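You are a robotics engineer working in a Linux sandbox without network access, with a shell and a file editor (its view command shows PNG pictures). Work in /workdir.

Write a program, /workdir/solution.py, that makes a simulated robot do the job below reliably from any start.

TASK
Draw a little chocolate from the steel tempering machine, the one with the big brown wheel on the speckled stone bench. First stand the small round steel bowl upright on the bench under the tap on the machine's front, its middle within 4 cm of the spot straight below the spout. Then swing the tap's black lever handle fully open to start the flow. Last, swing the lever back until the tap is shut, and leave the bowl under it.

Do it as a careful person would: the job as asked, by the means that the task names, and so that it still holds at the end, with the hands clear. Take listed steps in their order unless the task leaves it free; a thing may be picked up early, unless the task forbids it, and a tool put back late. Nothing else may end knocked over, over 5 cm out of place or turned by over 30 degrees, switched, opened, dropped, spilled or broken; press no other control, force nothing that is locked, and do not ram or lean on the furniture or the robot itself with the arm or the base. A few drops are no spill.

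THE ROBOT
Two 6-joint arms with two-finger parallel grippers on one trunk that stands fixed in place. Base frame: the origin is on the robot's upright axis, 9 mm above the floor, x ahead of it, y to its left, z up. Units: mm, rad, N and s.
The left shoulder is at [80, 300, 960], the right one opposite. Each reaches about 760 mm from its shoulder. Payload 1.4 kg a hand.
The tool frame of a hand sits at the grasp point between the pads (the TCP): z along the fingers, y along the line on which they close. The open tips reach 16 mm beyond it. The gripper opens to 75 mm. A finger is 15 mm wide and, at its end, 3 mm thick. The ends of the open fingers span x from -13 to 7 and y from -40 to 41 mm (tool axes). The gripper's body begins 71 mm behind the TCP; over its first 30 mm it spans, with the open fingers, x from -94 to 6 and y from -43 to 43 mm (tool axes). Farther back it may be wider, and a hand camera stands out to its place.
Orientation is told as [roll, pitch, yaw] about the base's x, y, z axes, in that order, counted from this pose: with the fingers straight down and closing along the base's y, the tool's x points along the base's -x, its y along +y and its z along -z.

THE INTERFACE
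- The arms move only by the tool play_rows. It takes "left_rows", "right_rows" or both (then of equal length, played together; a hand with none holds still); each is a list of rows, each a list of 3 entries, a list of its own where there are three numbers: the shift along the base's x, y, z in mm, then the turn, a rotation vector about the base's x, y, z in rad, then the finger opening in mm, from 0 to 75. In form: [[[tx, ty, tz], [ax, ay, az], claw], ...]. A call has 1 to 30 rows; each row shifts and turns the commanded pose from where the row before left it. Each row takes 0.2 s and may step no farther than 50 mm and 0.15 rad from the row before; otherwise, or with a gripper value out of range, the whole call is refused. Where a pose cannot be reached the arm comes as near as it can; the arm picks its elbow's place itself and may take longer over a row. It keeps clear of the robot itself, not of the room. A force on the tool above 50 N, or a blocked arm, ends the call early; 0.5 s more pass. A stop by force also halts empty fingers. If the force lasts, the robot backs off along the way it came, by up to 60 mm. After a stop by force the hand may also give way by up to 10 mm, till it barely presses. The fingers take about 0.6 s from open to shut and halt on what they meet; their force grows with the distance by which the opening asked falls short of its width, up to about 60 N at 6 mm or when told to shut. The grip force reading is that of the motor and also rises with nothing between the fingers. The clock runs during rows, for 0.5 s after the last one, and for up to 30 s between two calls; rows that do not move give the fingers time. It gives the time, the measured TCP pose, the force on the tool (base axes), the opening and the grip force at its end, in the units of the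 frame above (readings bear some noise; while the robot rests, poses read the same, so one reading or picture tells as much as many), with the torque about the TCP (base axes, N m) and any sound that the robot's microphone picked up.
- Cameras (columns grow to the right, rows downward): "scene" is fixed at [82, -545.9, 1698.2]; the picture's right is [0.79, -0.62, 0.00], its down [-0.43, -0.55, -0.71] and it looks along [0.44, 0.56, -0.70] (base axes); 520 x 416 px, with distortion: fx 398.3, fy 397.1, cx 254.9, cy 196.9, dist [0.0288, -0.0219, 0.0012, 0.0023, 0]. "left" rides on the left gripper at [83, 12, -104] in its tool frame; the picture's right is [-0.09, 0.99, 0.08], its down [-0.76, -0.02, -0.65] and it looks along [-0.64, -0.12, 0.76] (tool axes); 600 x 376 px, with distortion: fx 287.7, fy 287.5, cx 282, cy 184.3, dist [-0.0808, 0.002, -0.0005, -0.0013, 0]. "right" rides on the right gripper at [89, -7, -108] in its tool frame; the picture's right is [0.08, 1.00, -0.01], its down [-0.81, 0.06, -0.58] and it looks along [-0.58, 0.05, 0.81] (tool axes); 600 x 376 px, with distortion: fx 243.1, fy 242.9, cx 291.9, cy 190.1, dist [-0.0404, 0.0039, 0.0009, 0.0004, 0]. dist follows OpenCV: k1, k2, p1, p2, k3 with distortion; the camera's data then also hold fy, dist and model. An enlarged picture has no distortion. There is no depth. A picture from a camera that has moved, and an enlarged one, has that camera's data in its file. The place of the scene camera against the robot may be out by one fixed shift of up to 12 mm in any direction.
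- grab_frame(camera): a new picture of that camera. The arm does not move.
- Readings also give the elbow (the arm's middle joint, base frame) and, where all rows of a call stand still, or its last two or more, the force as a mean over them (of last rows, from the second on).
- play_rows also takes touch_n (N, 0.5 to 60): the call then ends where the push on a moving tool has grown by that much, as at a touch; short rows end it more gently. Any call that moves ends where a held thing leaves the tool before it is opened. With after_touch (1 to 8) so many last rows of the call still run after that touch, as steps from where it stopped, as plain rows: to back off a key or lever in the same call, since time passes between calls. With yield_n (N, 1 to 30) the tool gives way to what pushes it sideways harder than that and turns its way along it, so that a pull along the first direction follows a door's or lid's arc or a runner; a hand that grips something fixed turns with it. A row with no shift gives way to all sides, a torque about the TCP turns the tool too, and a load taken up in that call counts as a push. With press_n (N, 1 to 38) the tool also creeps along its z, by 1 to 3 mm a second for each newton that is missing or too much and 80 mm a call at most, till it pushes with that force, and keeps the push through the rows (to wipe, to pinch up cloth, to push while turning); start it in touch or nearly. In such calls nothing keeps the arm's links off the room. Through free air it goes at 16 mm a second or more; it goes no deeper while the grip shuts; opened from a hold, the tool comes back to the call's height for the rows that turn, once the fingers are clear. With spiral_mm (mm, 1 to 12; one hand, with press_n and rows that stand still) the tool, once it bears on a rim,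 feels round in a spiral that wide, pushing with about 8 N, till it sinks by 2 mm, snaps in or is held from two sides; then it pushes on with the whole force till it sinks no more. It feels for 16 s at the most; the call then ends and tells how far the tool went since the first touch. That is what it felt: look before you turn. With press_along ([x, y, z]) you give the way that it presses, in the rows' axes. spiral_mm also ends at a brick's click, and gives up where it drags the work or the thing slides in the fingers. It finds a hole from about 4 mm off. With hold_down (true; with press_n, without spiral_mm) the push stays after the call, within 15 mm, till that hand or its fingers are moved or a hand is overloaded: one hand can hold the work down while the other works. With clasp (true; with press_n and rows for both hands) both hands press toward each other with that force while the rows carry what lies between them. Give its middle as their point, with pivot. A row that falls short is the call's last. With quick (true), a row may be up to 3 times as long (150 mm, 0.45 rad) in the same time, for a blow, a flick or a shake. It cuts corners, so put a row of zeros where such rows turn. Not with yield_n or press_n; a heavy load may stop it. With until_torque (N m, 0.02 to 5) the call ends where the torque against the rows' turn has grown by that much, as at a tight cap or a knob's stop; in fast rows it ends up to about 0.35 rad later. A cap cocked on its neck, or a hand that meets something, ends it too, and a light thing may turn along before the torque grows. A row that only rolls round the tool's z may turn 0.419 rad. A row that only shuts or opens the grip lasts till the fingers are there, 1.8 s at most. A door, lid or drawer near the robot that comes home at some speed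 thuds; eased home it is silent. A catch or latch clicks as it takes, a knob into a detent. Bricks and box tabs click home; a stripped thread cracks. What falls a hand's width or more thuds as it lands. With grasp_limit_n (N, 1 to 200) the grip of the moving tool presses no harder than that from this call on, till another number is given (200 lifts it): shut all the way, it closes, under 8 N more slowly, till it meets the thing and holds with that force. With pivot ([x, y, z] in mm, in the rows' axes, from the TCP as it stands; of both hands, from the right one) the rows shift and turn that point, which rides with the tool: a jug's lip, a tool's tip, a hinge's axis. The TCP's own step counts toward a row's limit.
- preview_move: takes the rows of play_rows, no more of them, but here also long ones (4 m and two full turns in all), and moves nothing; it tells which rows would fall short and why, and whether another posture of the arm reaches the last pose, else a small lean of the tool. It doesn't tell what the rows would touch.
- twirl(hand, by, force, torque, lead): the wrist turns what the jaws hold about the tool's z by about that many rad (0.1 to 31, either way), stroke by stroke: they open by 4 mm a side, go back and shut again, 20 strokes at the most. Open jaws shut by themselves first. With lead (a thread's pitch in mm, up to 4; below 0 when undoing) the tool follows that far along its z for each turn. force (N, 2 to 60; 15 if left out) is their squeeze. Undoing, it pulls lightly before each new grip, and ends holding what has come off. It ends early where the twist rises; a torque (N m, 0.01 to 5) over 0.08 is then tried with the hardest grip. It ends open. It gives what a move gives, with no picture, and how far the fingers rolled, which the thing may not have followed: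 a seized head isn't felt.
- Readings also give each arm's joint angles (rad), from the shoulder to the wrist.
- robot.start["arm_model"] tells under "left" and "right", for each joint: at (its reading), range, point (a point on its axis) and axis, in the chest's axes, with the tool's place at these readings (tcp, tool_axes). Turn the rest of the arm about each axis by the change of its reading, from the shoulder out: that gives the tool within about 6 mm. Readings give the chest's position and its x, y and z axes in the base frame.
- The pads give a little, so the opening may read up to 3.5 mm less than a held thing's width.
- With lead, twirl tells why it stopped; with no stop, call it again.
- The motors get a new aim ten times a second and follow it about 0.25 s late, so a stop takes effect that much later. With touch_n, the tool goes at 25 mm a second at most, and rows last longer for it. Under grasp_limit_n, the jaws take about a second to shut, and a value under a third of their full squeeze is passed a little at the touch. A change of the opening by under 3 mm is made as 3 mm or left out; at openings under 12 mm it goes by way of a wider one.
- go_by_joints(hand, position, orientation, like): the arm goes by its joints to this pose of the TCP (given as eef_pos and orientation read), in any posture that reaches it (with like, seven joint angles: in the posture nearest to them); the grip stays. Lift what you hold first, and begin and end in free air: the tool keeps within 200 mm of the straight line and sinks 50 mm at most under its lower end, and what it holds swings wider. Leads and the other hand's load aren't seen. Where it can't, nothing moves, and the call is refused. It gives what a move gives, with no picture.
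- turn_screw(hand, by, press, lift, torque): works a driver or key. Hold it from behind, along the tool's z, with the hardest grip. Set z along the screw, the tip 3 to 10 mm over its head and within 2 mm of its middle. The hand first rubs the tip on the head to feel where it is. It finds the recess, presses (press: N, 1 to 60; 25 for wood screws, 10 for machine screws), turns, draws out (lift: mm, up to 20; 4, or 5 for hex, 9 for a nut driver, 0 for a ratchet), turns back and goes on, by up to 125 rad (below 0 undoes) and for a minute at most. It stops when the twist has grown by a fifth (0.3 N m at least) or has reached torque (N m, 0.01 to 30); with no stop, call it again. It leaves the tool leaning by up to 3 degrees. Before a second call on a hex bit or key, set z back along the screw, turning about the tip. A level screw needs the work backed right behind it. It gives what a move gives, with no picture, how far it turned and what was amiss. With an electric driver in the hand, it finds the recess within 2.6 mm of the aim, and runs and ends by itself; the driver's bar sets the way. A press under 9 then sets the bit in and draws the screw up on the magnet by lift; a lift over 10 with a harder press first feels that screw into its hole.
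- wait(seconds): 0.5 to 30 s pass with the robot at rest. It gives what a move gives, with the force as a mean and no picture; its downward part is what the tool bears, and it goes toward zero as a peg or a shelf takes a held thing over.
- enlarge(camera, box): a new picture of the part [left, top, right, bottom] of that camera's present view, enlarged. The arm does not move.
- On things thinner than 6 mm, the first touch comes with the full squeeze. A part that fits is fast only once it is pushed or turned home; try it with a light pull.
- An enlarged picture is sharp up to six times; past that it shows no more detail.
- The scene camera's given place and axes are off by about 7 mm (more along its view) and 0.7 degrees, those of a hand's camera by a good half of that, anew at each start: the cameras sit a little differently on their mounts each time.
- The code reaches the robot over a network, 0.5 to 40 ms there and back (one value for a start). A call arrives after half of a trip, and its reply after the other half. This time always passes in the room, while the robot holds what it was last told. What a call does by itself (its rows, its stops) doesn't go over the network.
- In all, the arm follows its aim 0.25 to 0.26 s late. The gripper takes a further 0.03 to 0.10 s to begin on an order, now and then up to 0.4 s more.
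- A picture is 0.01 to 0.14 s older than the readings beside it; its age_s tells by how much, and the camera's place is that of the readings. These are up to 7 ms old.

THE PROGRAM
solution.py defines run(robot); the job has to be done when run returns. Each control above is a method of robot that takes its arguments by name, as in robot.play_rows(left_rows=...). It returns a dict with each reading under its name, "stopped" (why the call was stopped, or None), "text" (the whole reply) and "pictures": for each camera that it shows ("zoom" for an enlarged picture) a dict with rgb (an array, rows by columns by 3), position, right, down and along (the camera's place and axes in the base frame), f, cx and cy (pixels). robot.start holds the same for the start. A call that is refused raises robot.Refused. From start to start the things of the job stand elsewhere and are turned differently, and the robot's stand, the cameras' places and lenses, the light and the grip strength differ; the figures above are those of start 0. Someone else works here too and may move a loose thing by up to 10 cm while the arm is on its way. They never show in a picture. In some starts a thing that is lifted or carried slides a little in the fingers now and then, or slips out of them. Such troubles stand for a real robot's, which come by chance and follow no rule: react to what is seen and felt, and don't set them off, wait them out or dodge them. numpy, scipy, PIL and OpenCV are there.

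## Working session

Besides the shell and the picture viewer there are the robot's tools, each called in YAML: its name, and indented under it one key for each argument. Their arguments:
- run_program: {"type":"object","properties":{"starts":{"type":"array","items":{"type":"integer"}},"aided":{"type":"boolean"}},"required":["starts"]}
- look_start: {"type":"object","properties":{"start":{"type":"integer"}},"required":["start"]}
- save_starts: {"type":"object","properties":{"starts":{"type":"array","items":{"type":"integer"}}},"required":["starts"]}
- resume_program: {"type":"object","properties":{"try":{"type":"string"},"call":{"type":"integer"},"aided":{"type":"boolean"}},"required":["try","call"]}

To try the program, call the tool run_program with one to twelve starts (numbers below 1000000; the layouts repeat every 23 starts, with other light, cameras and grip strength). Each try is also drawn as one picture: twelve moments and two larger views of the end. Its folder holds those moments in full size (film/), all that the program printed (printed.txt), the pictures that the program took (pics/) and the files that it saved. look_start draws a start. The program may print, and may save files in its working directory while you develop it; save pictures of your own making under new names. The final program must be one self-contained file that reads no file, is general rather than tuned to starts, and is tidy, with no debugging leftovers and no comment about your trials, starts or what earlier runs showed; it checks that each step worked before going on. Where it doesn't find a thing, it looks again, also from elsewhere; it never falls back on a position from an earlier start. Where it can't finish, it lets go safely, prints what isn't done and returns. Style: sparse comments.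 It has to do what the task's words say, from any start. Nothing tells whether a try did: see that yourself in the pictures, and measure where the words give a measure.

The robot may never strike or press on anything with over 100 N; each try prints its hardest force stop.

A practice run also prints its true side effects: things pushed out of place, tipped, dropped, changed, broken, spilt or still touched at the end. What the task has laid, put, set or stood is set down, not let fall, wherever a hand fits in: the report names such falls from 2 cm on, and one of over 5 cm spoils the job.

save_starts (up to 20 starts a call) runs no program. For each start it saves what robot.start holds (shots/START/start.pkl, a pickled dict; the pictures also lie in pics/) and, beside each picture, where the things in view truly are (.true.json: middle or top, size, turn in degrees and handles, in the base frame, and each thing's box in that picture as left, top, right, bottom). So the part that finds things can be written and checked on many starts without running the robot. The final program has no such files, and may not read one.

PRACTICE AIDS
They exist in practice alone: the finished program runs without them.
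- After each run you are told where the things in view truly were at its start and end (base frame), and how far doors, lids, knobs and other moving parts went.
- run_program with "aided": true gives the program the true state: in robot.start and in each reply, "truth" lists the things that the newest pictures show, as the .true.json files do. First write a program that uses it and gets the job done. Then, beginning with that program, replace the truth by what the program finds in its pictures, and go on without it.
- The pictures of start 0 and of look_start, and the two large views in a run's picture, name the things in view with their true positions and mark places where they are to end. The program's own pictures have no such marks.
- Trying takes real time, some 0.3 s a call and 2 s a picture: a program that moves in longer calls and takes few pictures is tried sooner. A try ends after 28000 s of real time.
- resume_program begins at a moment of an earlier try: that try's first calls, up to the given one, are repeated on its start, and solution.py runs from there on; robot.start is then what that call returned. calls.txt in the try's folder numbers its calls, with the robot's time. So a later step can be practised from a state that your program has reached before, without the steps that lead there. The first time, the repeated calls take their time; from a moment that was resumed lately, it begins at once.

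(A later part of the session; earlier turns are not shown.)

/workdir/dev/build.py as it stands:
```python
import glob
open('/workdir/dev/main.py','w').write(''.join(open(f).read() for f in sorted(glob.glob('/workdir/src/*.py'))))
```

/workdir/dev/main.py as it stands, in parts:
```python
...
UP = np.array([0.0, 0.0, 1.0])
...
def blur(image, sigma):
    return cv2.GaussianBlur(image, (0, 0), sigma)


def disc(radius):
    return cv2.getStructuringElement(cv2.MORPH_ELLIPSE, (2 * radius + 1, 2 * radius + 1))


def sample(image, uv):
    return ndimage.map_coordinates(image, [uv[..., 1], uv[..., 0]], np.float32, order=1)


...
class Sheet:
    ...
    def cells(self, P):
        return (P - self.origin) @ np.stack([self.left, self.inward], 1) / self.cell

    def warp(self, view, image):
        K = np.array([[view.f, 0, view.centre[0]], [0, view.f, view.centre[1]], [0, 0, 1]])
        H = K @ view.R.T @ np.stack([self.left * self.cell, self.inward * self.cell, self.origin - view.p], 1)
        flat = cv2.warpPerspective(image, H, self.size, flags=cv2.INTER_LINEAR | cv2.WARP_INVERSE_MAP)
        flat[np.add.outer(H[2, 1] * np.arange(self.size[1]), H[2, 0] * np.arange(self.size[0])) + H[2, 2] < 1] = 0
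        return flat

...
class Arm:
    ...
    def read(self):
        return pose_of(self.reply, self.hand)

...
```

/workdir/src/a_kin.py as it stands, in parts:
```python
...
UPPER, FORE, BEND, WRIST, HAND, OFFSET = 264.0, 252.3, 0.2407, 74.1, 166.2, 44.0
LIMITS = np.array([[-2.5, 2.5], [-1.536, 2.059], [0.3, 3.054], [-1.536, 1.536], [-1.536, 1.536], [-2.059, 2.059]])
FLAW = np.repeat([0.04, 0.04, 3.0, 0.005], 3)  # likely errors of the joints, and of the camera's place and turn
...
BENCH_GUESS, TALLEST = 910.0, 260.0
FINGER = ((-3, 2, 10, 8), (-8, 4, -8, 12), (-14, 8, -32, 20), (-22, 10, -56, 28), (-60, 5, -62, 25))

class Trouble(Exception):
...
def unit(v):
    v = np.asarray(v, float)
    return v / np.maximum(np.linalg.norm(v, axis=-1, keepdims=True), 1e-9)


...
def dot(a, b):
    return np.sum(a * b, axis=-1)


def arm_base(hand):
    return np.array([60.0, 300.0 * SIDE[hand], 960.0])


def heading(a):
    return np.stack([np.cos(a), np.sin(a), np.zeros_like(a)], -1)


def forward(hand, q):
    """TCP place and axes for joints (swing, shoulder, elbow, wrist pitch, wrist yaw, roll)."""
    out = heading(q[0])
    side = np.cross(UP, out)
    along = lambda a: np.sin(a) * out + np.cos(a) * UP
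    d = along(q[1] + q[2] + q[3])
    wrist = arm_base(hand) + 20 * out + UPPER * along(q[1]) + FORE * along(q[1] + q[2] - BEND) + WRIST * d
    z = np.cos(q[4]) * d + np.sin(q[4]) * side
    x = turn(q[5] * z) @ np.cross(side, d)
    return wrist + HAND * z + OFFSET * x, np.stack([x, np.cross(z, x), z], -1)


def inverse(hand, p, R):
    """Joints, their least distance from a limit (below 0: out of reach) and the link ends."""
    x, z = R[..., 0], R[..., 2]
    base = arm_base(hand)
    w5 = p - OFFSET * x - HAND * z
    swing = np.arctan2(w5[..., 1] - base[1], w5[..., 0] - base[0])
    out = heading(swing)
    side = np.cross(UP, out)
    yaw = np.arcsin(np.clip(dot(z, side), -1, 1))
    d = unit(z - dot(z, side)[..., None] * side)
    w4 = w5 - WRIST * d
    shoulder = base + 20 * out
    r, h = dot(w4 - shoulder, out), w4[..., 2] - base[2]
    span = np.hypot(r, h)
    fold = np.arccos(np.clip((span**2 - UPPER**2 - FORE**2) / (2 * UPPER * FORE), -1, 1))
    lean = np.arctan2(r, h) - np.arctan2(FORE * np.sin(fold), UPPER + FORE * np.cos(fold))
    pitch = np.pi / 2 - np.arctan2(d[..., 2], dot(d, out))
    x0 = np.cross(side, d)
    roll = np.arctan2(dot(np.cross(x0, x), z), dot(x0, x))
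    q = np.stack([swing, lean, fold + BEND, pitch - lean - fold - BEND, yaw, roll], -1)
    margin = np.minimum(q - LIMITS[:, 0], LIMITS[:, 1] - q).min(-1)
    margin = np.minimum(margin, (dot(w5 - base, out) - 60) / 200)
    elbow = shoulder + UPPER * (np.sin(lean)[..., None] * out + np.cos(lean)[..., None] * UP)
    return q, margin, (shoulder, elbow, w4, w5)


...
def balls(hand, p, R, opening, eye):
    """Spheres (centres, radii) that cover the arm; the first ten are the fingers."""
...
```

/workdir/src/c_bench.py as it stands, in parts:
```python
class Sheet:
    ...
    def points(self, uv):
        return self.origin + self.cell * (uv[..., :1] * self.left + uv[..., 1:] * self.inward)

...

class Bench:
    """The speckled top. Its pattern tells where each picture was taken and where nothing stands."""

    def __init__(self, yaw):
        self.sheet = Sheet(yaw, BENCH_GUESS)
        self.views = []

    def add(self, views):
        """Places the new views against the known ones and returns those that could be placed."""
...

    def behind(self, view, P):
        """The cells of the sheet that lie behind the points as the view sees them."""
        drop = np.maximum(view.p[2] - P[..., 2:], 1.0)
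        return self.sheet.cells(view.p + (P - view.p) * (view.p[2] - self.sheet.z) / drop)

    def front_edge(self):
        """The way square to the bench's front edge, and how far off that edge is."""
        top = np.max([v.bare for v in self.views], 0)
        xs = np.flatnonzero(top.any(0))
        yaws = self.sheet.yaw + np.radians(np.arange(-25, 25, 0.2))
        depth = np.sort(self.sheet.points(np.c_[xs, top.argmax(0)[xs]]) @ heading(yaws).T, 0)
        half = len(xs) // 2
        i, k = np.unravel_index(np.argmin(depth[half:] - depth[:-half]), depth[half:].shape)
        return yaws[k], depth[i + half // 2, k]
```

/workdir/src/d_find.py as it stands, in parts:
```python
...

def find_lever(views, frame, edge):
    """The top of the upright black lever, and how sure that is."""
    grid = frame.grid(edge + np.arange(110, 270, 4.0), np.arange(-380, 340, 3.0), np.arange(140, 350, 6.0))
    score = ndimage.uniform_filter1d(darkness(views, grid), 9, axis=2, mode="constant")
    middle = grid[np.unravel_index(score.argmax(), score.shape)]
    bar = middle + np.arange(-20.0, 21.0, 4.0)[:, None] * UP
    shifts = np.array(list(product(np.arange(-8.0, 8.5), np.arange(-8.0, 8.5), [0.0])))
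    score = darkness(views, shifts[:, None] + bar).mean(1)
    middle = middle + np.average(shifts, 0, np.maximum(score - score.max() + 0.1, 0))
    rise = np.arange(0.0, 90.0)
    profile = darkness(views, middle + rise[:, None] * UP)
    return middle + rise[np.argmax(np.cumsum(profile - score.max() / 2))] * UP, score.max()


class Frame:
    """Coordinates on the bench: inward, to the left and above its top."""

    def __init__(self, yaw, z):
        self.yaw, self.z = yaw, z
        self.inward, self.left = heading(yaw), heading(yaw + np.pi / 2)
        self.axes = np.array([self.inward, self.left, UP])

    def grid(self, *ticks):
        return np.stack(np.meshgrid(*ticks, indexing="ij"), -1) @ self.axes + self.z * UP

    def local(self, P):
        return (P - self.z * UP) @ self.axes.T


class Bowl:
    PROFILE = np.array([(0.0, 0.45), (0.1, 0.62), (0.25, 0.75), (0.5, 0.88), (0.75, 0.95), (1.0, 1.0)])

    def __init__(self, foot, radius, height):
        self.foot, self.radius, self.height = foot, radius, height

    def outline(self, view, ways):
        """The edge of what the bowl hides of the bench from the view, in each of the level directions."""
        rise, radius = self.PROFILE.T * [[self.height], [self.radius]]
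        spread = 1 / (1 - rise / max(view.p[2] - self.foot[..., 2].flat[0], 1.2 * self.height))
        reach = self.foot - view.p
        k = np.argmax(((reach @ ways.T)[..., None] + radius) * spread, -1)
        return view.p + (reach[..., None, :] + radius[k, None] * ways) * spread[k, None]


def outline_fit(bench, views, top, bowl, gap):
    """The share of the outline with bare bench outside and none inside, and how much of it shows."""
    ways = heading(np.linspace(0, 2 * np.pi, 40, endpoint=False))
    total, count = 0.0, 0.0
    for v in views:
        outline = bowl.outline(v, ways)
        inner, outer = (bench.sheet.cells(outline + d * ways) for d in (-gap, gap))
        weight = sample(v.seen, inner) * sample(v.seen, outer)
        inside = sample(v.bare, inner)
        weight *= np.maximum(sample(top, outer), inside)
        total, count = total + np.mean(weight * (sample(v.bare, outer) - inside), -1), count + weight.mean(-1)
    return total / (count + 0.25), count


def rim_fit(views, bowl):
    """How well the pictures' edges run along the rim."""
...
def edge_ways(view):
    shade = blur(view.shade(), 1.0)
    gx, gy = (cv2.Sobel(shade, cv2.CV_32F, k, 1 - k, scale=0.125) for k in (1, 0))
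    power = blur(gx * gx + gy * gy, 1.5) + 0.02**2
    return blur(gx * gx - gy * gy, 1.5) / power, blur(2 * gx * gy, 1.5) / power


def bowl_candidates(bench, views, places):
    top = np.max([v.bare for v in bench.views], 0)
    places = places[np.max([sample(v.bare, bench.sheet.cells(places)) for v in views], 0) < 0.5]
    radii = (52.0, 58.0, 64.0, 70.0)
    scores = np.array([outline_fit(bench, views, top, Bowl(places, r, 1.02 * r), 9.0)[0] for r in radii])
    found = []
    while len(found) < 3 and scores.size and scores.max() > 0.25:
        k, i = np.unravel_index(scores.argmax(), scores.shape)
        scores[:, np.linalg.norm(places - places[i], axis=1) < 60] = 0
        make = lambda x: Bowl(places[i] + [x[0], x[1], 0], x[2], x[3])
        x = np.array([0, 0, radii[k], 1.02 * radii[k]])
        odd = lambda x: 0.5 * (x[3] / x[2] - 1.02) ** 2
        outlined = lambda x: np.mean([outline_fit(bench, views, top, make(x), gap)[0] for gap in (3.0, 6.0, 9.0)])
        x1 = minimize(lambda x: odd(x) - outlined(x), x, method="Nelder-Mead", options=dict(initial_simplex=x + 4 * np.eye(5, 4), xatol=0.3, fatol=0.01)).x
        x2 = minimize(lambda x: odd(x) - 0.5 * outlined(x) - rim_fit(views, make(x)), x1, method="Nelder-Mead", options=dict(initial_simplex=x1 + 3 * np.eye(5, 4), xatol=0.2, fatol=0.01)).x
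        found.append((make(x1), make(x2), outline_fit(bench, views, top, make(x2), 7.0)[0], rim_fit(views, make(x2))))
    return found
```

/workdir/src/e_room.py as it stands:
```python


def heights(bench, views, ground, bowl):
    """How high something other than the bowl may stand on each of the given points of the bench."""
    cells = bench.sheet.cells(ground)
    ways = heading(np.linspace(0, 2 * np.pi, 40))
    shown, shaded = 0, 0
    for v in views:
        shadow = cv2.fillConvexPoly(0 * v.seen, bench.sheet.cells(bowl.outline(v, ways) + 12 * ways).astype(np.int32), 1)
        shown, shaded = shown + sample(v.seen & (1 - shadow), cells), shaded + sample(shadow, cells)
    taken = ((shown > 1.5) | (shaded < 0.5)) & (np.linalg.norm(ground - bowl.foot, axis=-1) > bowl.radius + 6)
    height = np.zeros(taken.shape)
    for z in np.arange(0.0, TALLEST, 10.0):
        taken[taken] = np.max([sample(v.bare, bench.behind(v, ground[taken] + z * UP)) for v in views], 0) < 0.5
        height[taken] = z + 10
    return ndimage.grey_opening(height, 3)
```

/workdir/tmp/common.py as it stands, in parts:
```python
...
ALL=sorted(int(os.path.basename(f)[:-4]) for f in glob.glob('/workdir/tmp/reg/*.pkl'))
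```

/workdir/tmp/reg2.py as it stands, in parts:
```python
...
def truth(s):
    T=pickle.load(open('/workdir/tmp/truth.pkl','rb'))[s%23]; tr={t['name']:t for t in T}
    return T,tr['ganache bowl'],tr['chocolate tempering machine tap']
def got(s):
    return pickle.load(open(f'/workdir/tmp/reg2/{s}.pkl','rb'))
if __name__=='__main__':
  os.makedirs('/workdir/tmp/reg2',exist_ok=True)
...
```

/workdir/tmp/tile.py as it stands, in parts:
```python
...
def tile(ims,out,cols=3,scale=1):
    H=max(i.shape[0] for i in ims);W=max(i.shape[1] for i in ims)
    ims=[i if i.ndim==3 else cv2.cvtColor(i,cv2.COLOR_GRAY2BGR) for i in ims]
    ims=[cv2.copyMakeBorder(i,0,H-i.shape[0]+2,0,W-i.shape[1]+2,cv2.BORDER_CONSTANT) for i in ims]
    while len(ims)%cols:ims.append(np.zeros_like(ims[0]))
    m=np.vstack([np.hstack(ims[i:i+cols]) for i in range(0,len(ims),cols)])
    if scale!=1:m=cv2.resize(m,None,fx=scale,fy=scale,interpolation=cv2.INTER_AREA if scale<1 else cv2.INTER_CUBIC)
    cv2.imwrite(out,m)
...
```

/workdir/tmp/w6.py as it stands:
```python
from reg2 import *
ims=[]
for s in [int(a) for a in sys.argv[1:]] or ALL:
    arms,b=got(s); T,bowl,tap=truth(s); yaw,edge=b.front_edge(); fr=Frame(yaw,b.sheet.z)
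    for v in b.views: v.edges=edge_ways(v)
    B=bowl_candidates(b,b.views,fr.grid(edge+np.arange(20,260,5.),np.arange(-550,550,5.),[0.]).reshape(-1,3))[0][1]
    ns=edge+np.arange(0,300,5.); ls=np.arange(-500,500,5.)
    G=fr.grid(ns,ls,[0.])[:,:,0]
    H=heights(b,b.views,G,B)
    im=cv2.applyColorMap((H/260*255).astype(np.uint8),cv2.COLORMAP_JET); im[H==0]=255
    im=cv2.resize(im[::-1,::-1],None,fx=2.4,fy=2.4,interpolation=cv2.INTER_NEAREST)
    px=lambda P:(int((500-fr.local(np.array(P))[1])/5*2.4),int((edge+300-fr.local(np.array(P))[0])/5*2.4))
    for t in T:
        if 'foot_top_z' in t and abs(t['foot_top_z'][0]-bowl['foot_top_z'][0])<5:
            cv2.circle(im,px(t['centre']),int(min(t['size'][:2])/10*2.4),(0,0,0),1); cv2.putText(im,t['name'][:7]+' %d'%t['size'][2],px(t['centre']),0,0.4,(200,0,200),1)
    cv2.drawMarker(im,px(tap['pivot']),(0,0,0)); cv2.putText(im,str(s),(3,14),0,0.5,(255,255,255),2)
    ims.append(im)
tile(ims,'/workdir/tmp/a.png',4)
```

View /workdir/tmp/a.png

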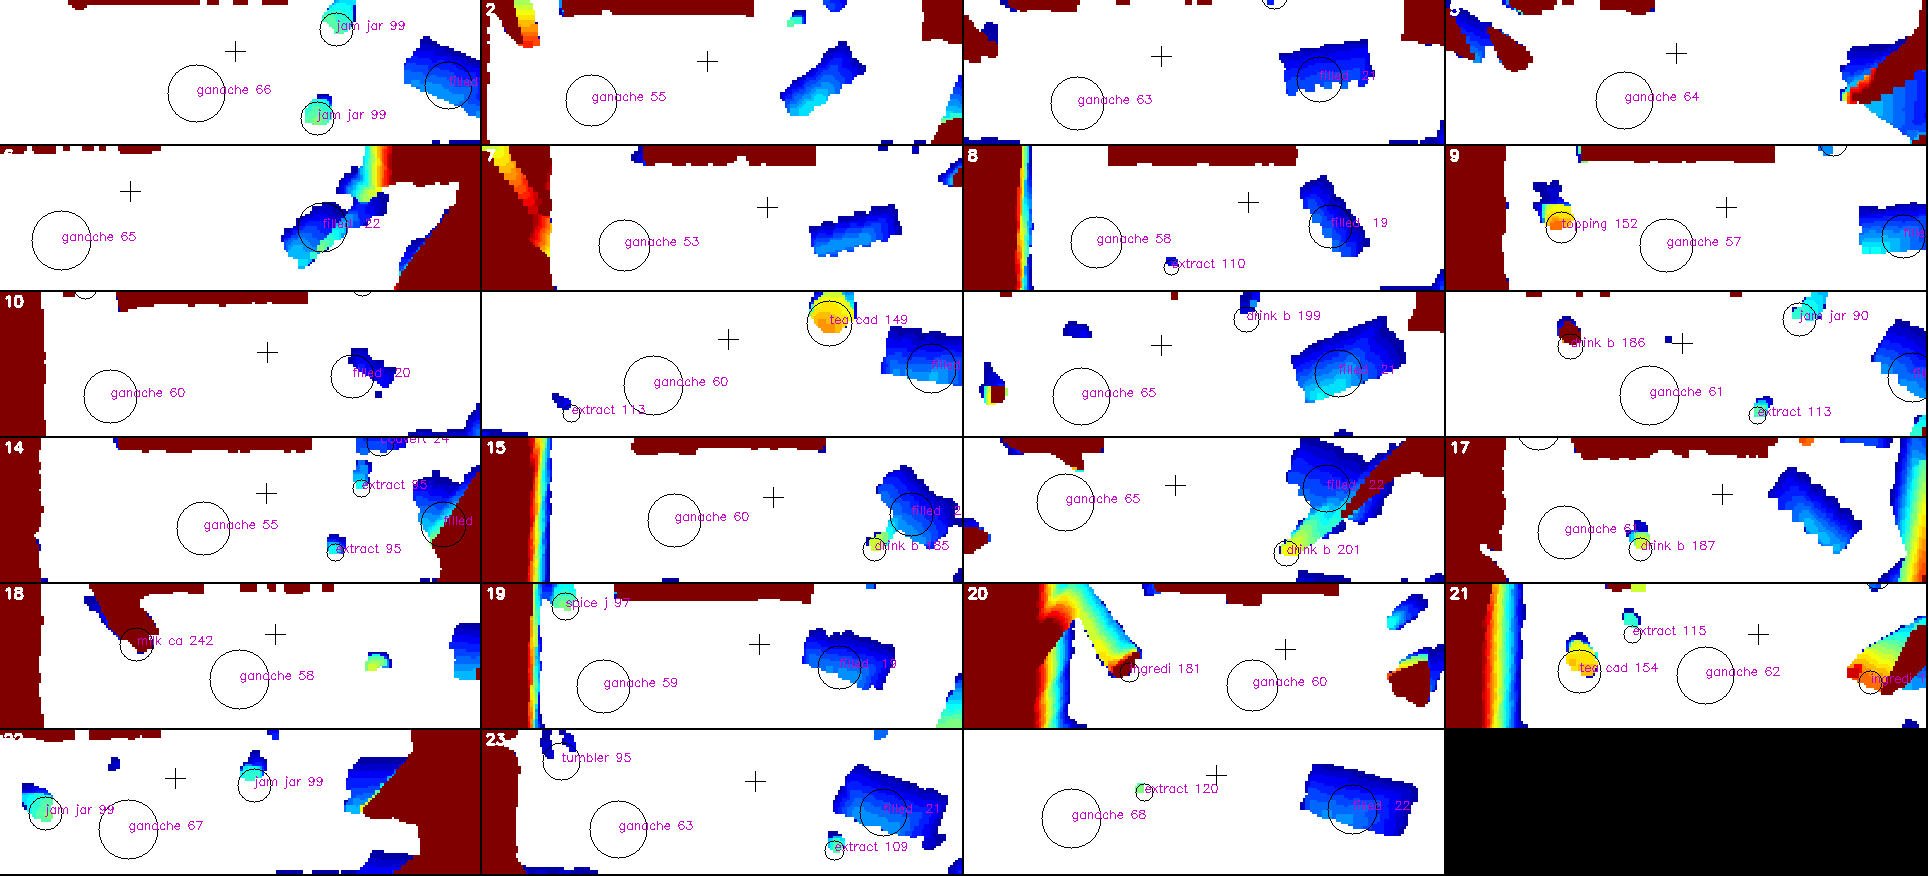

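```bash
cd /workdir && cat > tmp/w7.py <<'E'
from reg2 import *
ims=[]
for s,name in ((8,'extract'),(17,'drink'),(23,'tumbler'),(10,'mould'),(11,'extract')):
    arms,b=got(s); T,bowl,tap=truth(s)
    t=[t for t in T if name in t['name'] and abs(t['foot_top_z'][0]-bowl['foot_top_z'][0])<5][0]
    u,w=b.sheet.cells(np.array(t['centre'])).astype(int); sl=np.s_[max(0,w-50):w+130,max(0,u-100):u+100]
    row1=[];row2=[]
    for v in b.views:
        al=np.max([blur(v.band*o.band,4)/(v.power*o.power) for o in b.views if np.linalg.norm(v.p-o.p)>60],0)
        im=b.sheet.warp(v,v.rgb)[...,::-1].copy(); im[v.bare>cv2.erode(v.bare,disc(1))]=(0,255,0)
        row1.append(im[sl][::-1,::-1]); row2.append(cv2.applyColorMap(np.clip((al[sl][::-1,::-1]-0.5)/0.5*255,0,255).astype(np.uint8),cv2.COLORMAP_JET))
    ims+=row1+row2
tile(ims,'/workdir/tmp/a.png',7,0.9)
E
cd tmp; python w7.py
```

```text
(no output)
```

View /workdir/tmp/a.png

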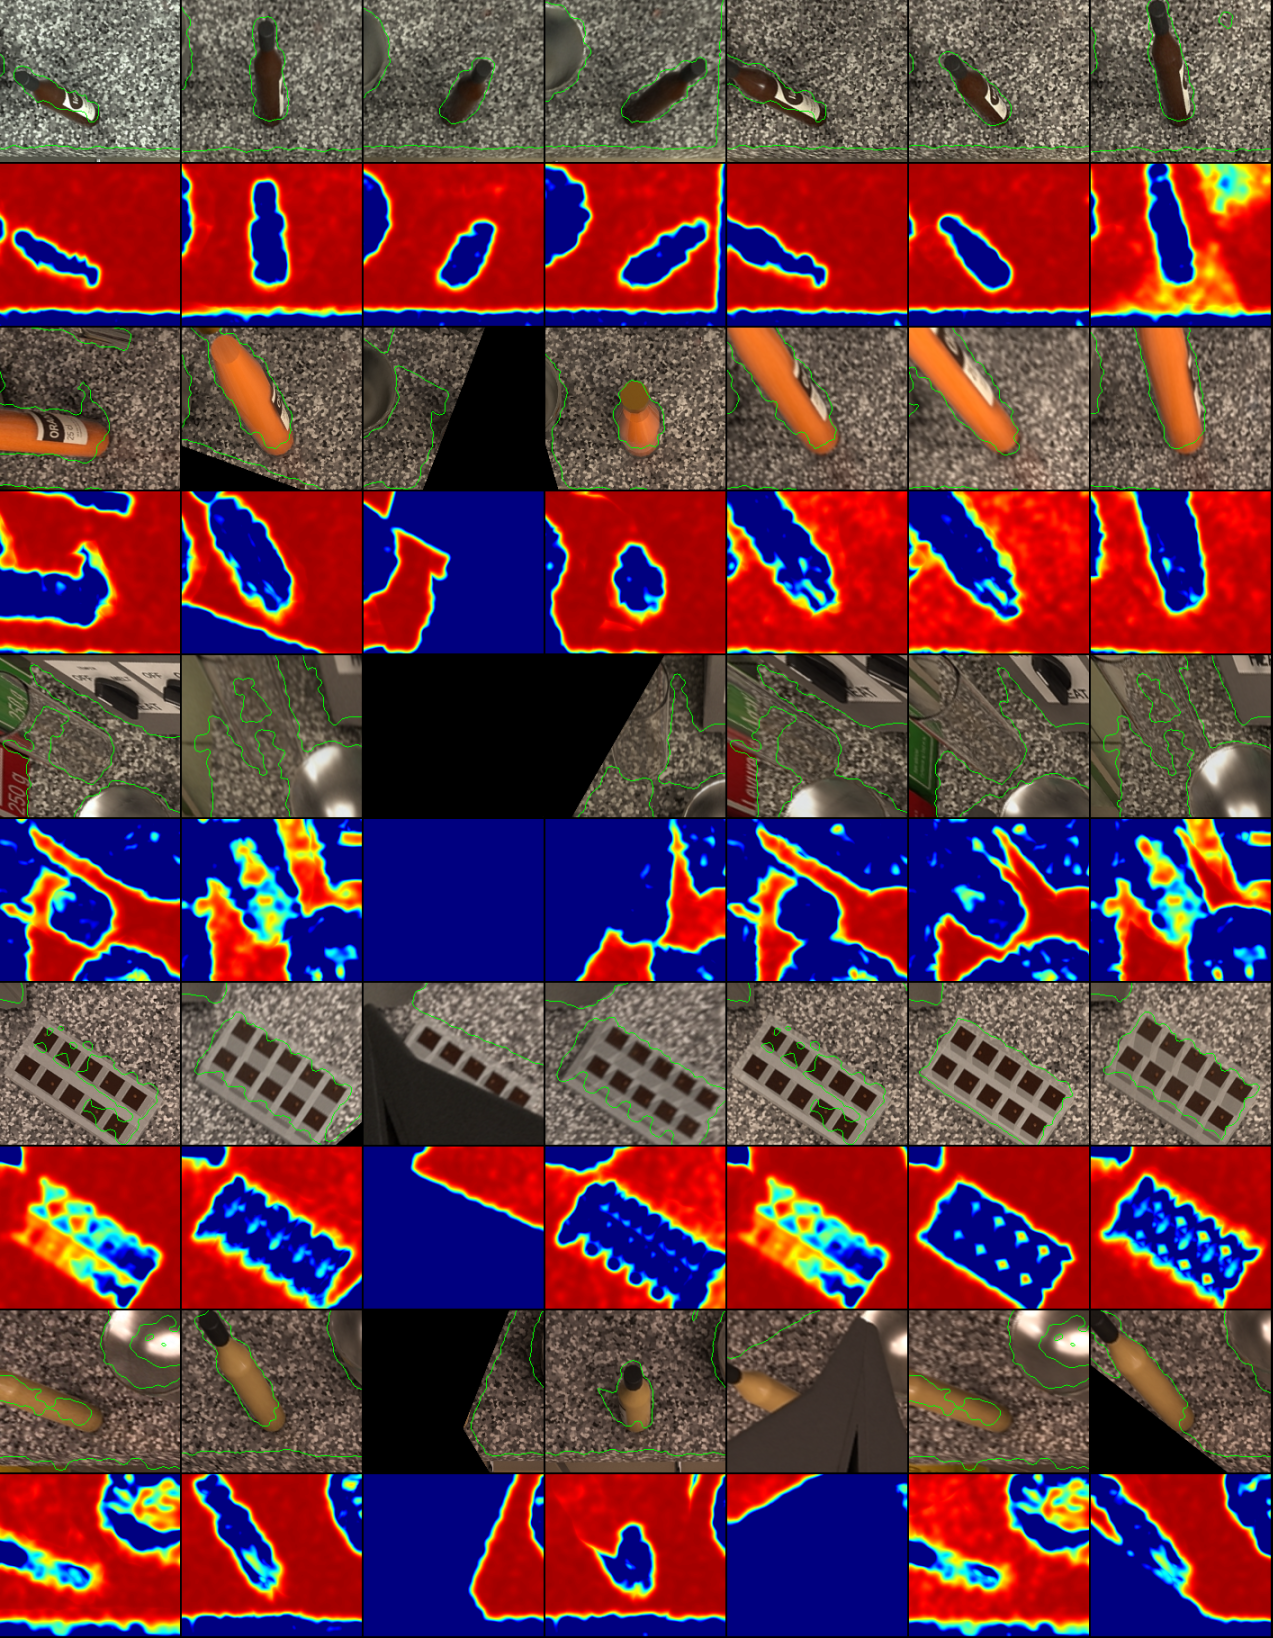

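```bash
cd /workdir && python - <<'E'
s=open('src/c_bench.py').read()
old=s[s.index("        for v in views:\n            others = [o for o"):s.index("    def behind")]
new='''        ground = self.sheet.points(np.stack(np.meshgrid(*(np.linspace(0, n, 64) for n in self.sheet.size)), -1))
        for v in views:
            alike = 0 * v.band
            for o in self.views + views:
                apart = cv2.resize(np.linalg.norm(unit(ground - v.p) - unit(ground - o.p), axis=-1), self.sheet.size) > 0.2
                alike = np.maximum(alike, apart * blur(v.band * o.band, patch) / (v.power * o.power))
            bare = cv2.morphologyEx((alike > 0.75).astype(np.uint8), cv2.MORPH_OPEN, disc(4))
            v.bare = ndimage.binary_propagation(cv2.erode(bare, disc(12)), mask=bare).astype(np.uint8)

'''
open('src/c_bench.py','w').write(s.replace(old,new))
s=open('src/e_room.py').read()
s=s.replace("    height = np.zeros(taken.shape)\n","    height = np.zeros(taken.shape)\n    sure = [cv2.erode(v.bare, disc(5)) for v in views]\n").replace("sample(v.bare, bench.behind(v, ground[taken] + z * UP)) for v in views]","sample(bare, bench.behind(v, ground[taken] + z * UP)) for v, bare in zip(views, sure)]").replace("12 * ways","18 * ways").replace("bowl.radius + 6","bowl.radius + 10")
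open('src/e_room.py','w').write(s)
E
python dev/build.py; cd tmp; (python reg2.py 1 2 3 5 6 7 8 9 10 11 12 > /tmp/r1.txt & python reg2.py 13 14 15 16 17 18 19 20 21 22 23 27 > /tmp/r2.txt; wait); cut -c1-110 /tmp/r1.txt /tmp/r2.txt | awk '{print $1,$2,$4,$6,$7,$9,$15}' | paste - - - ; python w6.py
```

```text
1 7 -0.4 7.0 6.6 6.9 6.9	2 7 1.9 -6.0 -5.2 -5.7 6.2	3 7 -4.0 50.0 50.0 50.3 6.9
5 7 -0.1 -40.0 -40.6 -39.7 6.4	6 7 1.4 -51.0 -50.2 -50.3 6.3	7 7 0.4 6.0 6.0 5.8 6.2
8 7 5.3 1.0 0.8 0.6 6.3	9 7 0.9 6.0 5.4 5.1 6.2	10 7 1.1 0.0 1.2 1.1 6.4
11 7 0.3 3.0 3.2 3.4 6.7	12 7 1.3 -39.0 -38.8 -38.5 7.2	13 7 -1.5 -2.0 -2.8 -2.3 7.2
14 7 3.5 -4.0 -4.0 -4.6 6.4	15 7 -0.2 1.0 1.0 1.1 6.7	16 7 1.8 -39.0 -38.8 -39.3 6.7
17 7 1.3 52.0 49.0 49.5 6.2	18 7 2.7 43.0 42.2 43.0 6.2	19 7 -0.0 5.0 5.4 5.7 6.0
20 7 -7.8 50.0 51.8 51.1 6.2	21 7 4.2 -3.0 -2.0 -1.7 6.4	22 7 4.6 -45.0 -46.8 -46.2 6.6
23 7 -0.9 -3.0 -4.2 -2.9 7.0	27 7 0.6 -3.0 -3.0 -3.4 6.0	
```

View /workdir/tmp/a.png

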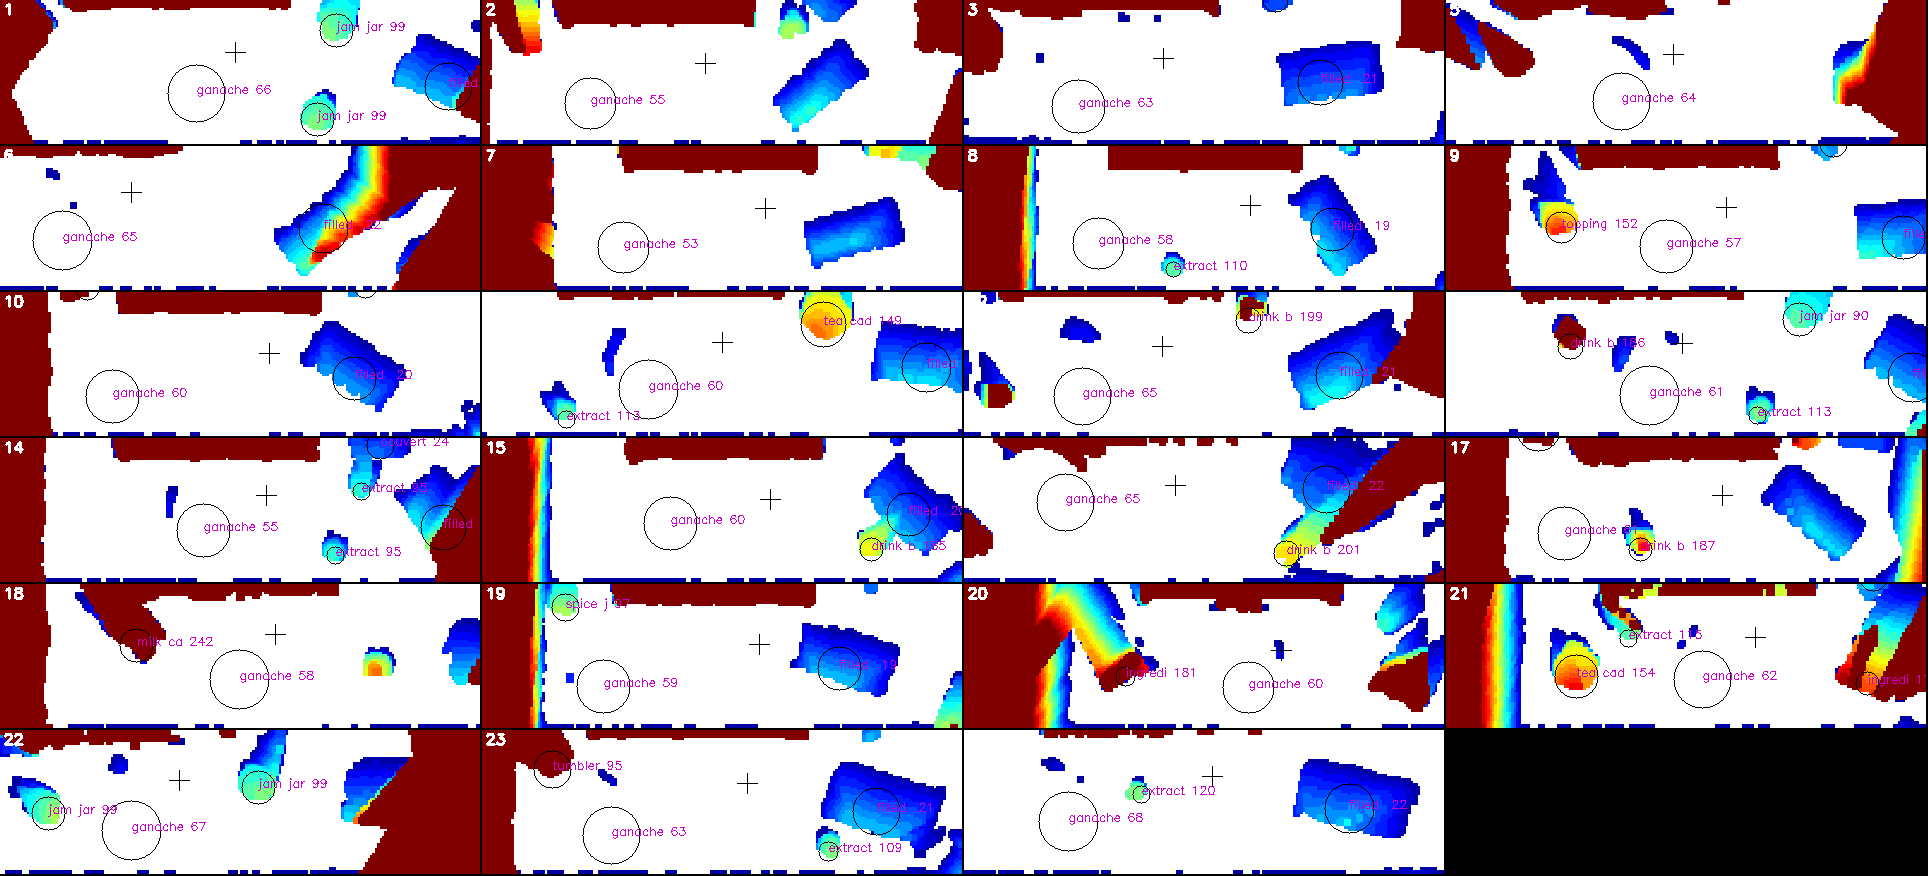

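```bash
cd /workdir && python - <<'E'
s=open('src/a_kin.py').read()
old=s[s.index("def forward"):s.index("def inverse")]
new='''def forward(hand, q):
    """TCP place and axes for joints (swing, shoulder, elbow, wrist pitch, wrist yaw, roll)."""
    out = heading(q[..., 0])
    lean, elbow, pitch, yaw, roll = (q[..., k, None] for k in range(1, 6))
    side = np.cross(UP, out)
    upper, fore, d = (np.sin(a) * out + np.cos(a) * UP for a in (lean, lean + elbow - BEND, lean + elbow + pitch))
    z = np.cos(yaw) * d + np.sin(yaw) * side
    x0 = np.cross(side, d)
    x = np.cos(roll) * x0 + np.sin(roll) * np.cross(z, x0)
    p = arm_base(hand) + 20 * out + UPPER * upper + FORE * fore + WRIST * d + HAND * z + OFFSET * x
    return p, np.stack([x, np.cross(z, x), z], -1)


'''
s=s.replace(old,new)
s=s.replace("def inverse(hand, p, R):","def inverse(hand, p, R, offsets=0.0):").replace("yaw, roll], -1)\n    margin","yaw, roll], -1) - offsets\n    margin").replace("[0.3, 3.054]","[0.42, 3.054]")
s=s.replace("    margin = np.minimum(margin, (dot(w5 - base, out) - 60) / 200)\n","    margin = np.min([margin, fold - 0.15, (dot(w5 - base, out) - 60) / 200], 0)\n")
open('src/a_kin.py','w').write(s)

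s=open('src/d_find.py').read()
a=s.index("def bowl_candidates")
s=s[:a]+'''def fit_bowl(bench, views, top, guess):
    def shaped(x):
        return Bowl(guess.foot + [x[0], x[1], 0], guess.radius + x[2], guess.height + x[3])

    def misfit(x, weight):
        bowl = shaped(x)
        outline = np.mean([outline_fit(bench, views, top, bowl, gap) for gap in (3.0, 6.0, 9.0)])
        return (bowl.height / bowl.radius - 1.03) ** 2 - outline - weight * rim_fit(views, bowl)

    x = np.zeros(4)
    for weight in (0.0, 2.0):
        x = minimize(misfit, x, (weight,), "Nelder-Mead", options=dict(initial_simplex=x + 3.5 * np.eye(5, 4), xatol=0.2, fatol=0.01)).x
    return shaped(x)


def find_bowl(bench, views, frame):
    """The upright bowl, known by its outline against the bench and by its round rim."""
    top = np.max([v.bare for v in bench.views], 0)
    places = frame.grid(frame.edge + np.arange(0, 420, 5.0), np.arange(-600, 600, 5.0), [0.0]).reshape(-1, 3)
    places = places[np.max([sample(v.bare, bench.sheet.cells(places)) for v in views], 0) < 0.5]
    radii = (50.0, 56.0, 62.0, 68.0)
    scores = np.array([outline_fit(bench, views, top, Bowl(places, r, 1.03 * r), 9.0) for r in radii])
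    for _ in range(8):
        k, i = np.unravel_index(scores.argmax(), scores.shape)
        scores[:, np.linalg.norm(places - places[i], axis=1) < 40] = -1
        bowl = fit_bowl(bench, views, top, Bowl(places[i], radii[k], 1.03 * radii[k]))
        if rim_fit(views, bowl) > 0.45 and 46 < bowl.radius < 76 and 0.8 < bowl.height / bowl.radius < 1.3:
            return bowl
    return None
'''
s=s.replace("for d in (-gap, gap))","for d in (2.5 - gap, 2.5 + gap))").replace("    return total / (count + 0.25), count\n","    return total / (count + 0.25)\n").replace("none inside, and how much of it shows.","none inside.")
fr=s[s.index("class Frame"):s.index("class Bowl")]
s=s.replace(fr,"")
fr=fr.replace("def __init__(self, yaw, z):\n        self.yaw, self.z = yaw, z","def __init__(self, yaw, edge, z):\n        self.yaw, self.edge, self.z = yaw, edge, z")
s=s.replace("def find_lever(views, frame, edge):","def find_lever(views, frame):").replace("frame.grid(edge + np.arange(110","frame.grid(frame.edge + np.arange(110")
s=s.replace('"""The top of the upright black lever, and how sure that is."""','"""The tap, known by its upright black lever."""').replace("def find_lever","def find_tap")
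s=s.replace("    return middle + rise[np.argmax(np.cumsum(profile - score.max() / 2))] * UP, score.max()\n","    top = middle + rise[np.argmax(np.cumsum(profile - score.max() / 2))] * UP\n    return Tap(frame, top) if score.max() > 0.45 else None\n")
s=s.replace("def find_tap",'''class Tap:
    """The tap's parts, in proportion to the height of its lever's top."""

    def __init__(self, frame, top):
        self.frame, self.top, self.height = frame, top, top[2] - frame.z
        self.length = 0.25 * self.height
        self.pivot = top - self.length * UP
        self.spot = top - self.height * (UP + 0.036 * frame.inward)

    def lever(self, angle):
        angle = np.asarray(angle)[..., None]
        return np.cos(angle) * UP - np.sin(angle) * self.frame.inward


def find_tap''')
s=s.replace('''    def outline(self''','''    def grip(self, foot, way, tilt, flip):
        """The tool's pose that pinches the wall on the given side, leaning along the rim."""
        out = heading(way)
        wall, normal = -np.cos(WALL) * UP - np.sin(WALL) * out, np.cos(WALL) * out - np.sin(WALL) * UP
        y, z = flip * normal, np.cos(tilt) * wall - flip * np.sin(tilt) * np.cross(UP, out)
        return foot + self.height * UP + (self.radius - 3) * out + 16 * wall, np.stack([np.cross(y, z), y, z], -1)

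    def outline(self''')
open('src/d_find.py','w').write(s)
s=open('src/c_bench.py').read()
s=s.replace("class Bench:",fr+"class Bench:").replace('''    def front_edge(self):
        """The way square to the bench's front edge, and how far off that edge is."""''','''    def frame(self):
        """Axes square to the bench's front edge."""''').replace("return yaws[k], depth[i + half // 2, k]","return Frame(yaws[k], depth[i + half // 2, k], self.sheet.z)")
open('src/c_bench.py','w').write(s)
s=open('src/a_kin.py').read()
s=s.replace("FINGER = (","WALL, LIFT, GAPE = 0.2, 26.0, 50.0  # slope of the bowl's wall, carrying height, opening of the fingers\nFINGER = (",1)
open('src/a_kin.py','w').write(s)
E
cat > src/e_room.py <<'E'


def heights(bench, views, ground, bowl):
    """How high something other than the bowl may stand on each of the given points of the bench."""
    cells = bench.sheet.cells(ground)
    ways = heading(np.linspace(0, 2 * np.pi, 40))
    shown, shaded = 0, 0
    for v in views:
        shadow = cv2.fillConvexPoly(0 * v.seen, bench.sheet.cells(bowl.outline(v, ways) + 18 * ways).astype(np.int32), 1)
        shown, shaded = shown + sample(v.seen & (1 - shadow), cells), shaded + sample(shadow, cells)
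    taken = ((shown > 1.5) | (shaded < 0.5)) & (np.linalg.norm(ground - bowl.foot, axis=-1) > bowl.radius + 10)
    height = np.zeros(taken.shape)
    sure = [cv2.erode(v.bare, disc(5)) for v in views]
    for z in np.arange(0.0, TALLEST, 10.0):
        taken[taken] = np.max([sample(bare, bench.behind(v, ground[taken] + z * UP)) for v, bare in zip(views, sure)], 0) < 0.5
        height[taken] = z + 10
    height[height <= np.where(shaded > 0.5, 30, 10)] = 0
    return np.minimum(1.2 * ndimage.grey_dilation(ndimage.grey_opening(height, 3), 3), TALLEST)


def crowding(gap):
    return np.maximum(35 - gap, 0) ** 2 / 150 + np.maximum(12 - gap, 0) ** 2 / 4


class Room:
    """Distances to the bench, the machine and the other things."""

    CELL = np.array([5.0, 5.0, 10.0])

    def __init__(self, bench, views, tap, bowl):
        self.frame, self.bowl = tap.frame, bowl
        deep, wide, high = self.frame.local(tap.top)
        self.corner = np.array([self.frame.edge - 220, -630.0, 0.0])
        ticks = [np.arange(*span) for span in zip(self.corner, (deep + 90, 560, 400), self.CELL)]
        n, l, z = np.ix_(*ticks)
        height = heights(bench, views, self.frame.grid(*ticks[:2], [0.0])[:, :, 0], bowl)
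        things = (z < height[..., None]) & (n > self.frame.edge + 8)
        machine = n > deep + 0.22 * high
        dials = (n > deep + 0.14 * high) & (np.abs(l - wide - 0.8 * high) < 0.3 * high) & (z < 0.5 * high)
        spout = (n > deep - 22) & (np.abs(l - wide) < 18) & (z > 0.52 * high) & (z < high + 5)
        solid = things | machine | dials | spout | (l > SIDE_WALL)
        self.field = self.distances(solid, self.CELL)
        self.floor = self.distances(solid[..., ticks[2] < LIFT + bowl.height + 10].any(-1), self.CELL[:2])

    @staticmethod
    def distances(solid, cell):
        return ndimage.distance_transform_edt(~solid, cell) - ndimage.distance_transform_edt(solid, cell)

    def look_up(self, field, P):
        cells = (self.frame.local(P) - self.corner) / self.CELL
        return ndimage.map_coordinates(field, np.moveaxis(cells, -1, 0)[:field.ndim], order=1, mode="nearest")

    def bowl_gap(self, foot):
        return self.look_up(self.floor, foot) - self.bowl.radius

    def arm_gap(self, arm, p, R, opening, mind_bowl=False, first=0):
        centres, radii = balls(arm.hand, p, R, opening, arm.eye[0])
        n, _, z = np.moveaxis(self.frame.local(centres), -1, 0)
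        gap = np.minimum(self.look_up(self.field, centres), np.maximum(self.frame.edge - 45 - n, z + 8))
        if mind_bowl:
            aside = np.linalg.norm((centres - self.bowl.foot)[..., :2], axis=-1)
            gap = np.minimum(gap, np.maximum(aside - self.bowl.radius, z - self.bowl.height))
        return (gap - radii)[..., first:].min(-1)

    def strain(self, arm, p, R, opening, **options):
        """The cost of poses that are near things or near the end of the arm's reach."""
        margin = inverse(arm.hand, p, R, arm.flaw[:6])[1]
        cost = np.full(margin.shape, np.inf)
        fine = margin > 0.04
        if fine.any():
            cost[fine] = crowding(self.arm_gap(arm, p[fine], R[fine], opening, **options)) + np.maximum(0.3 - margin[fine], 0) ** 2 * 60
        return cost


def above(p, R, share=1.0):
    return p + share * (25 * UP - 65 * R[..., 2]), R


def plan_carry(room, arms, tap):
    """The first stretch of the cheapest way to the tap, on which the bowl may be set down and taken anew."""
    frame, bowl = room.frame, room.bowl
    start, goal = frame.local(bowl.foot), frame.local(tap.spot) - [12, 0, 0]
    spans = ((frame.edge - 100, max(start[0], goal[0]) + 20), (min(start[1], goal[1]) - 60, max(start[1], goal[1]) + 60))
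    ticks = [np.union1d(g + 14 * np.arange((a - g) // 14, (b - g) / 14), [s]) for (a, b), s, g in zip(spans, start, goal)]
    feet = frame.grid(*ticks, [0.0])
    ways = np.linspace(0, 2 * np.pi, 36, endpoint=False)
    holds = list(product(arms, (-0.3, 0.0, 0.3, 0.55, 0.75, 0.9), (1, -1)))
    brink = np.clip((frame.edge + 55 - ticks[0]) / 10, 0, 5)[:, None, None]
    tight = crowding(room.bowl_gap(feet) + 5) + brink
    carry, take = (np.empty((len(holds),) + feet.shape[:2] + ways.shape) for _ in range(2))
    for k, (arm, tilt, flip) in enumerate(holds):
        p, R = bowl.grip(feet, ways, tilt, flip)
        R = np.broadcast_to(R, p.shape + (3,))
        carry[k] = 1 + tight + room.strain(arm, p + LIFT * UP, R, 6.0)
        fine = np.isfinite(carry[k])
        take[k] = np.inf
        take[k][fine] = 400 + 60 * abs(tilt - 0.3) + sum(60 * room.strain(arm, *above(p[fine], R[fine], share), GAPE) for share in (0, 1))

    node = np.arange(carry.size).reshape(carry.shape)
    rest = carry.size + np.arange(feet[..., 0].size).reshape(feet.shape[:3])
    source, sink = rest[np.searchsorted(ticks[0], start[0]), np.searchsorted(ticks[1], start[1]), 0], rest.max() + 1
    miss = np.linalg.norm(feet - tap.spot, axis=-1)
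    edges = [(node, rest, take + np.where(rest == source, 0, 60 * tight + 1000 * brink)),
             (rest, sink, np.where((miss < 27) & (rest != source), 1.5 * miss**2 + 1, np.inf)),
             (node, np.roll(node, 1, 3), 6 * (carry + np.roll(carry, 1, 3)))]
    lo, hi, whole = slice(None, -1), slice(1, None), slice(None)
    for a, b in (((lo, whole), (hi, whole)), ((whole, lo), (whole, hi)), ((lo, lo), (hi, hi)), ((lo, hi), (hi, lo))):
        length = np.linalg.norm(feet[a] - feet[b], axis=-1) + 0.1
        edges.append((node[(whole, *a)], node[(whole, *b)], length * (carry[(whole, *a)] + carry[(whole, *b)]) / 2))
    a, b, cost = (np.concatenate(part) for part in zip(*([np.broadcast_to(x, e[2].shape)[np.isfinite(e[2])] for x in e] for e in edges)))
    total, towards = dijkstra(coo_matrix((cost, (a, b)), (sink + 1, sink + 1)).tocsr(), False, sink, True)
    if not np.isfinite(total[source]):
        raise Trouble("no arm can bring the bowl to the tap")

    path = [towards[source]]
    while towards[path[-1]] < carry.size:
        path.append(towards[path[-1]])
    k, i, j, w = np.unravel_index(path, carry.shape)
    way = np.c_[feet[i, j, 0], np.unwrap(ways[w])]
    for _ in range(2):
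        way[1:-1] = (way[:-2] + 2 * way[1:-1] + way[2:]) / 4
    arm, tilt, flip = holds[k[0]]
    room.note = (total[source], tilt, flip, way)  #DEBUG
    return arm, list(zip(*bowl.grip(way[:, :3], way[:, 3], tilt, flip)))
E
python dev/build.py; cat > tmp/w8.py <<'E'
from reg2 import *
def world(s):
    arms,b=got(s); fr=b.frame()
    for v in b.views: v.edges=edge_ways(v)
    tap=find_tap(b.views,fr); B=find_bowl(b,b.views,fr)
    room=Room(b,b.views,tap,B)
    pickle.dump((arms,tap,room),open(f'/workdir/tmp/reg2/room{s}.pk','wb'))
    return arms,tap,room
def report(s,arms,tap,room):
    fr=tap.frame; t=time.time()
    try: arm,poses=plan_carry(room,list(arms.values()),tap)
    except Trouble as e: print(s,e,fr.local(room.bowl.foot)[:2]-fr.local(tap.spot)[:2]); return
    cost,tilt,flip,way=room.note; P,R=map(np.array,zip(*poses))
    print(s,arm.hand,'cost %d tilt %.2f %d'%(cost,tilt,flip),'az',np.degrees(way[[0,-1],3]-fr.yaw).round(),'end',(fr.axes@(way[-1,:3]-tap.spot))[:2].round(),'edge %d'%(fr.local(way[:,:3])[:,0].min()-fr.edge),
      'gap bowl %d arm %d %d %d'%(room.bowl_gap(way[:,:3]).min(),room.arm_gap(arm,P+LIFT*UP,R,6).min(),*room.arm_gap(arm,P[[0,-1]],R[[0,-1]],50)),'margin %.2f'%inverse(arm.hand,P+LIFT*UP,R,arm.flaw[:6])[1].min(),'t %.1f'%(time.time()-t),flush=True)
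    return way[-1,:3]
if __name__=='__main__':
  for s in [int(a) for a in sys.argv[1:]] or ALL:
    arms,tap,room=world(s)
    for k in range(3):
        e=report(s,arms,tap,room)
        if e is None or np.linalg.norm(e-tap.spot)<28: break
        room.bowl.foot=e
E
cd tmp; (python w8.py 1 2 3 5 6 7 8 9 10 11 12 > /tmp/r1.txt 2>&1 & python w8.py 13 14 15 16 17 18 19 20 21 22 23 27 > /tmp/r2.txt 2>&1; wait); cat /tmp/r1.txt /tmp/r2.txt
```

```text
Traceback (most recent call last):
  File "/workdir/tmp/w8.py", line 19, in <module>
    arms,tap,room=world(s)
                  ~~~~~^^^
  File "/workdir/tmp/w8.py", line 6, in world
    room=Room(b,b.views,tap,B)
  File "/workdir/dev/main.py", line 571, in __init__
    solid = things | machine | dials | spout | (l > SIDE_WALL)
                                                    ^^^^^^^^^
NameError: name 'SIDE_WALL' is not defined
Traceback (most recent call last):
  File "/workdir/tmp/w8.py", line 19, in <module>
    arms,tap,room=world(s)
                  ~~~~~^^^
  File "/workdir/tmp/w8.py", line 6, in world
    room=Room(b,b.views,tap,B)
  File "/workdir/dev/main.py", line 571, in __init__
    solid = things | machine | dials | spout | (l > SIDE_WALL)
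                                                    ^^^^^^^^^
NameError: name 'SIDE_WALL' is not defined
```

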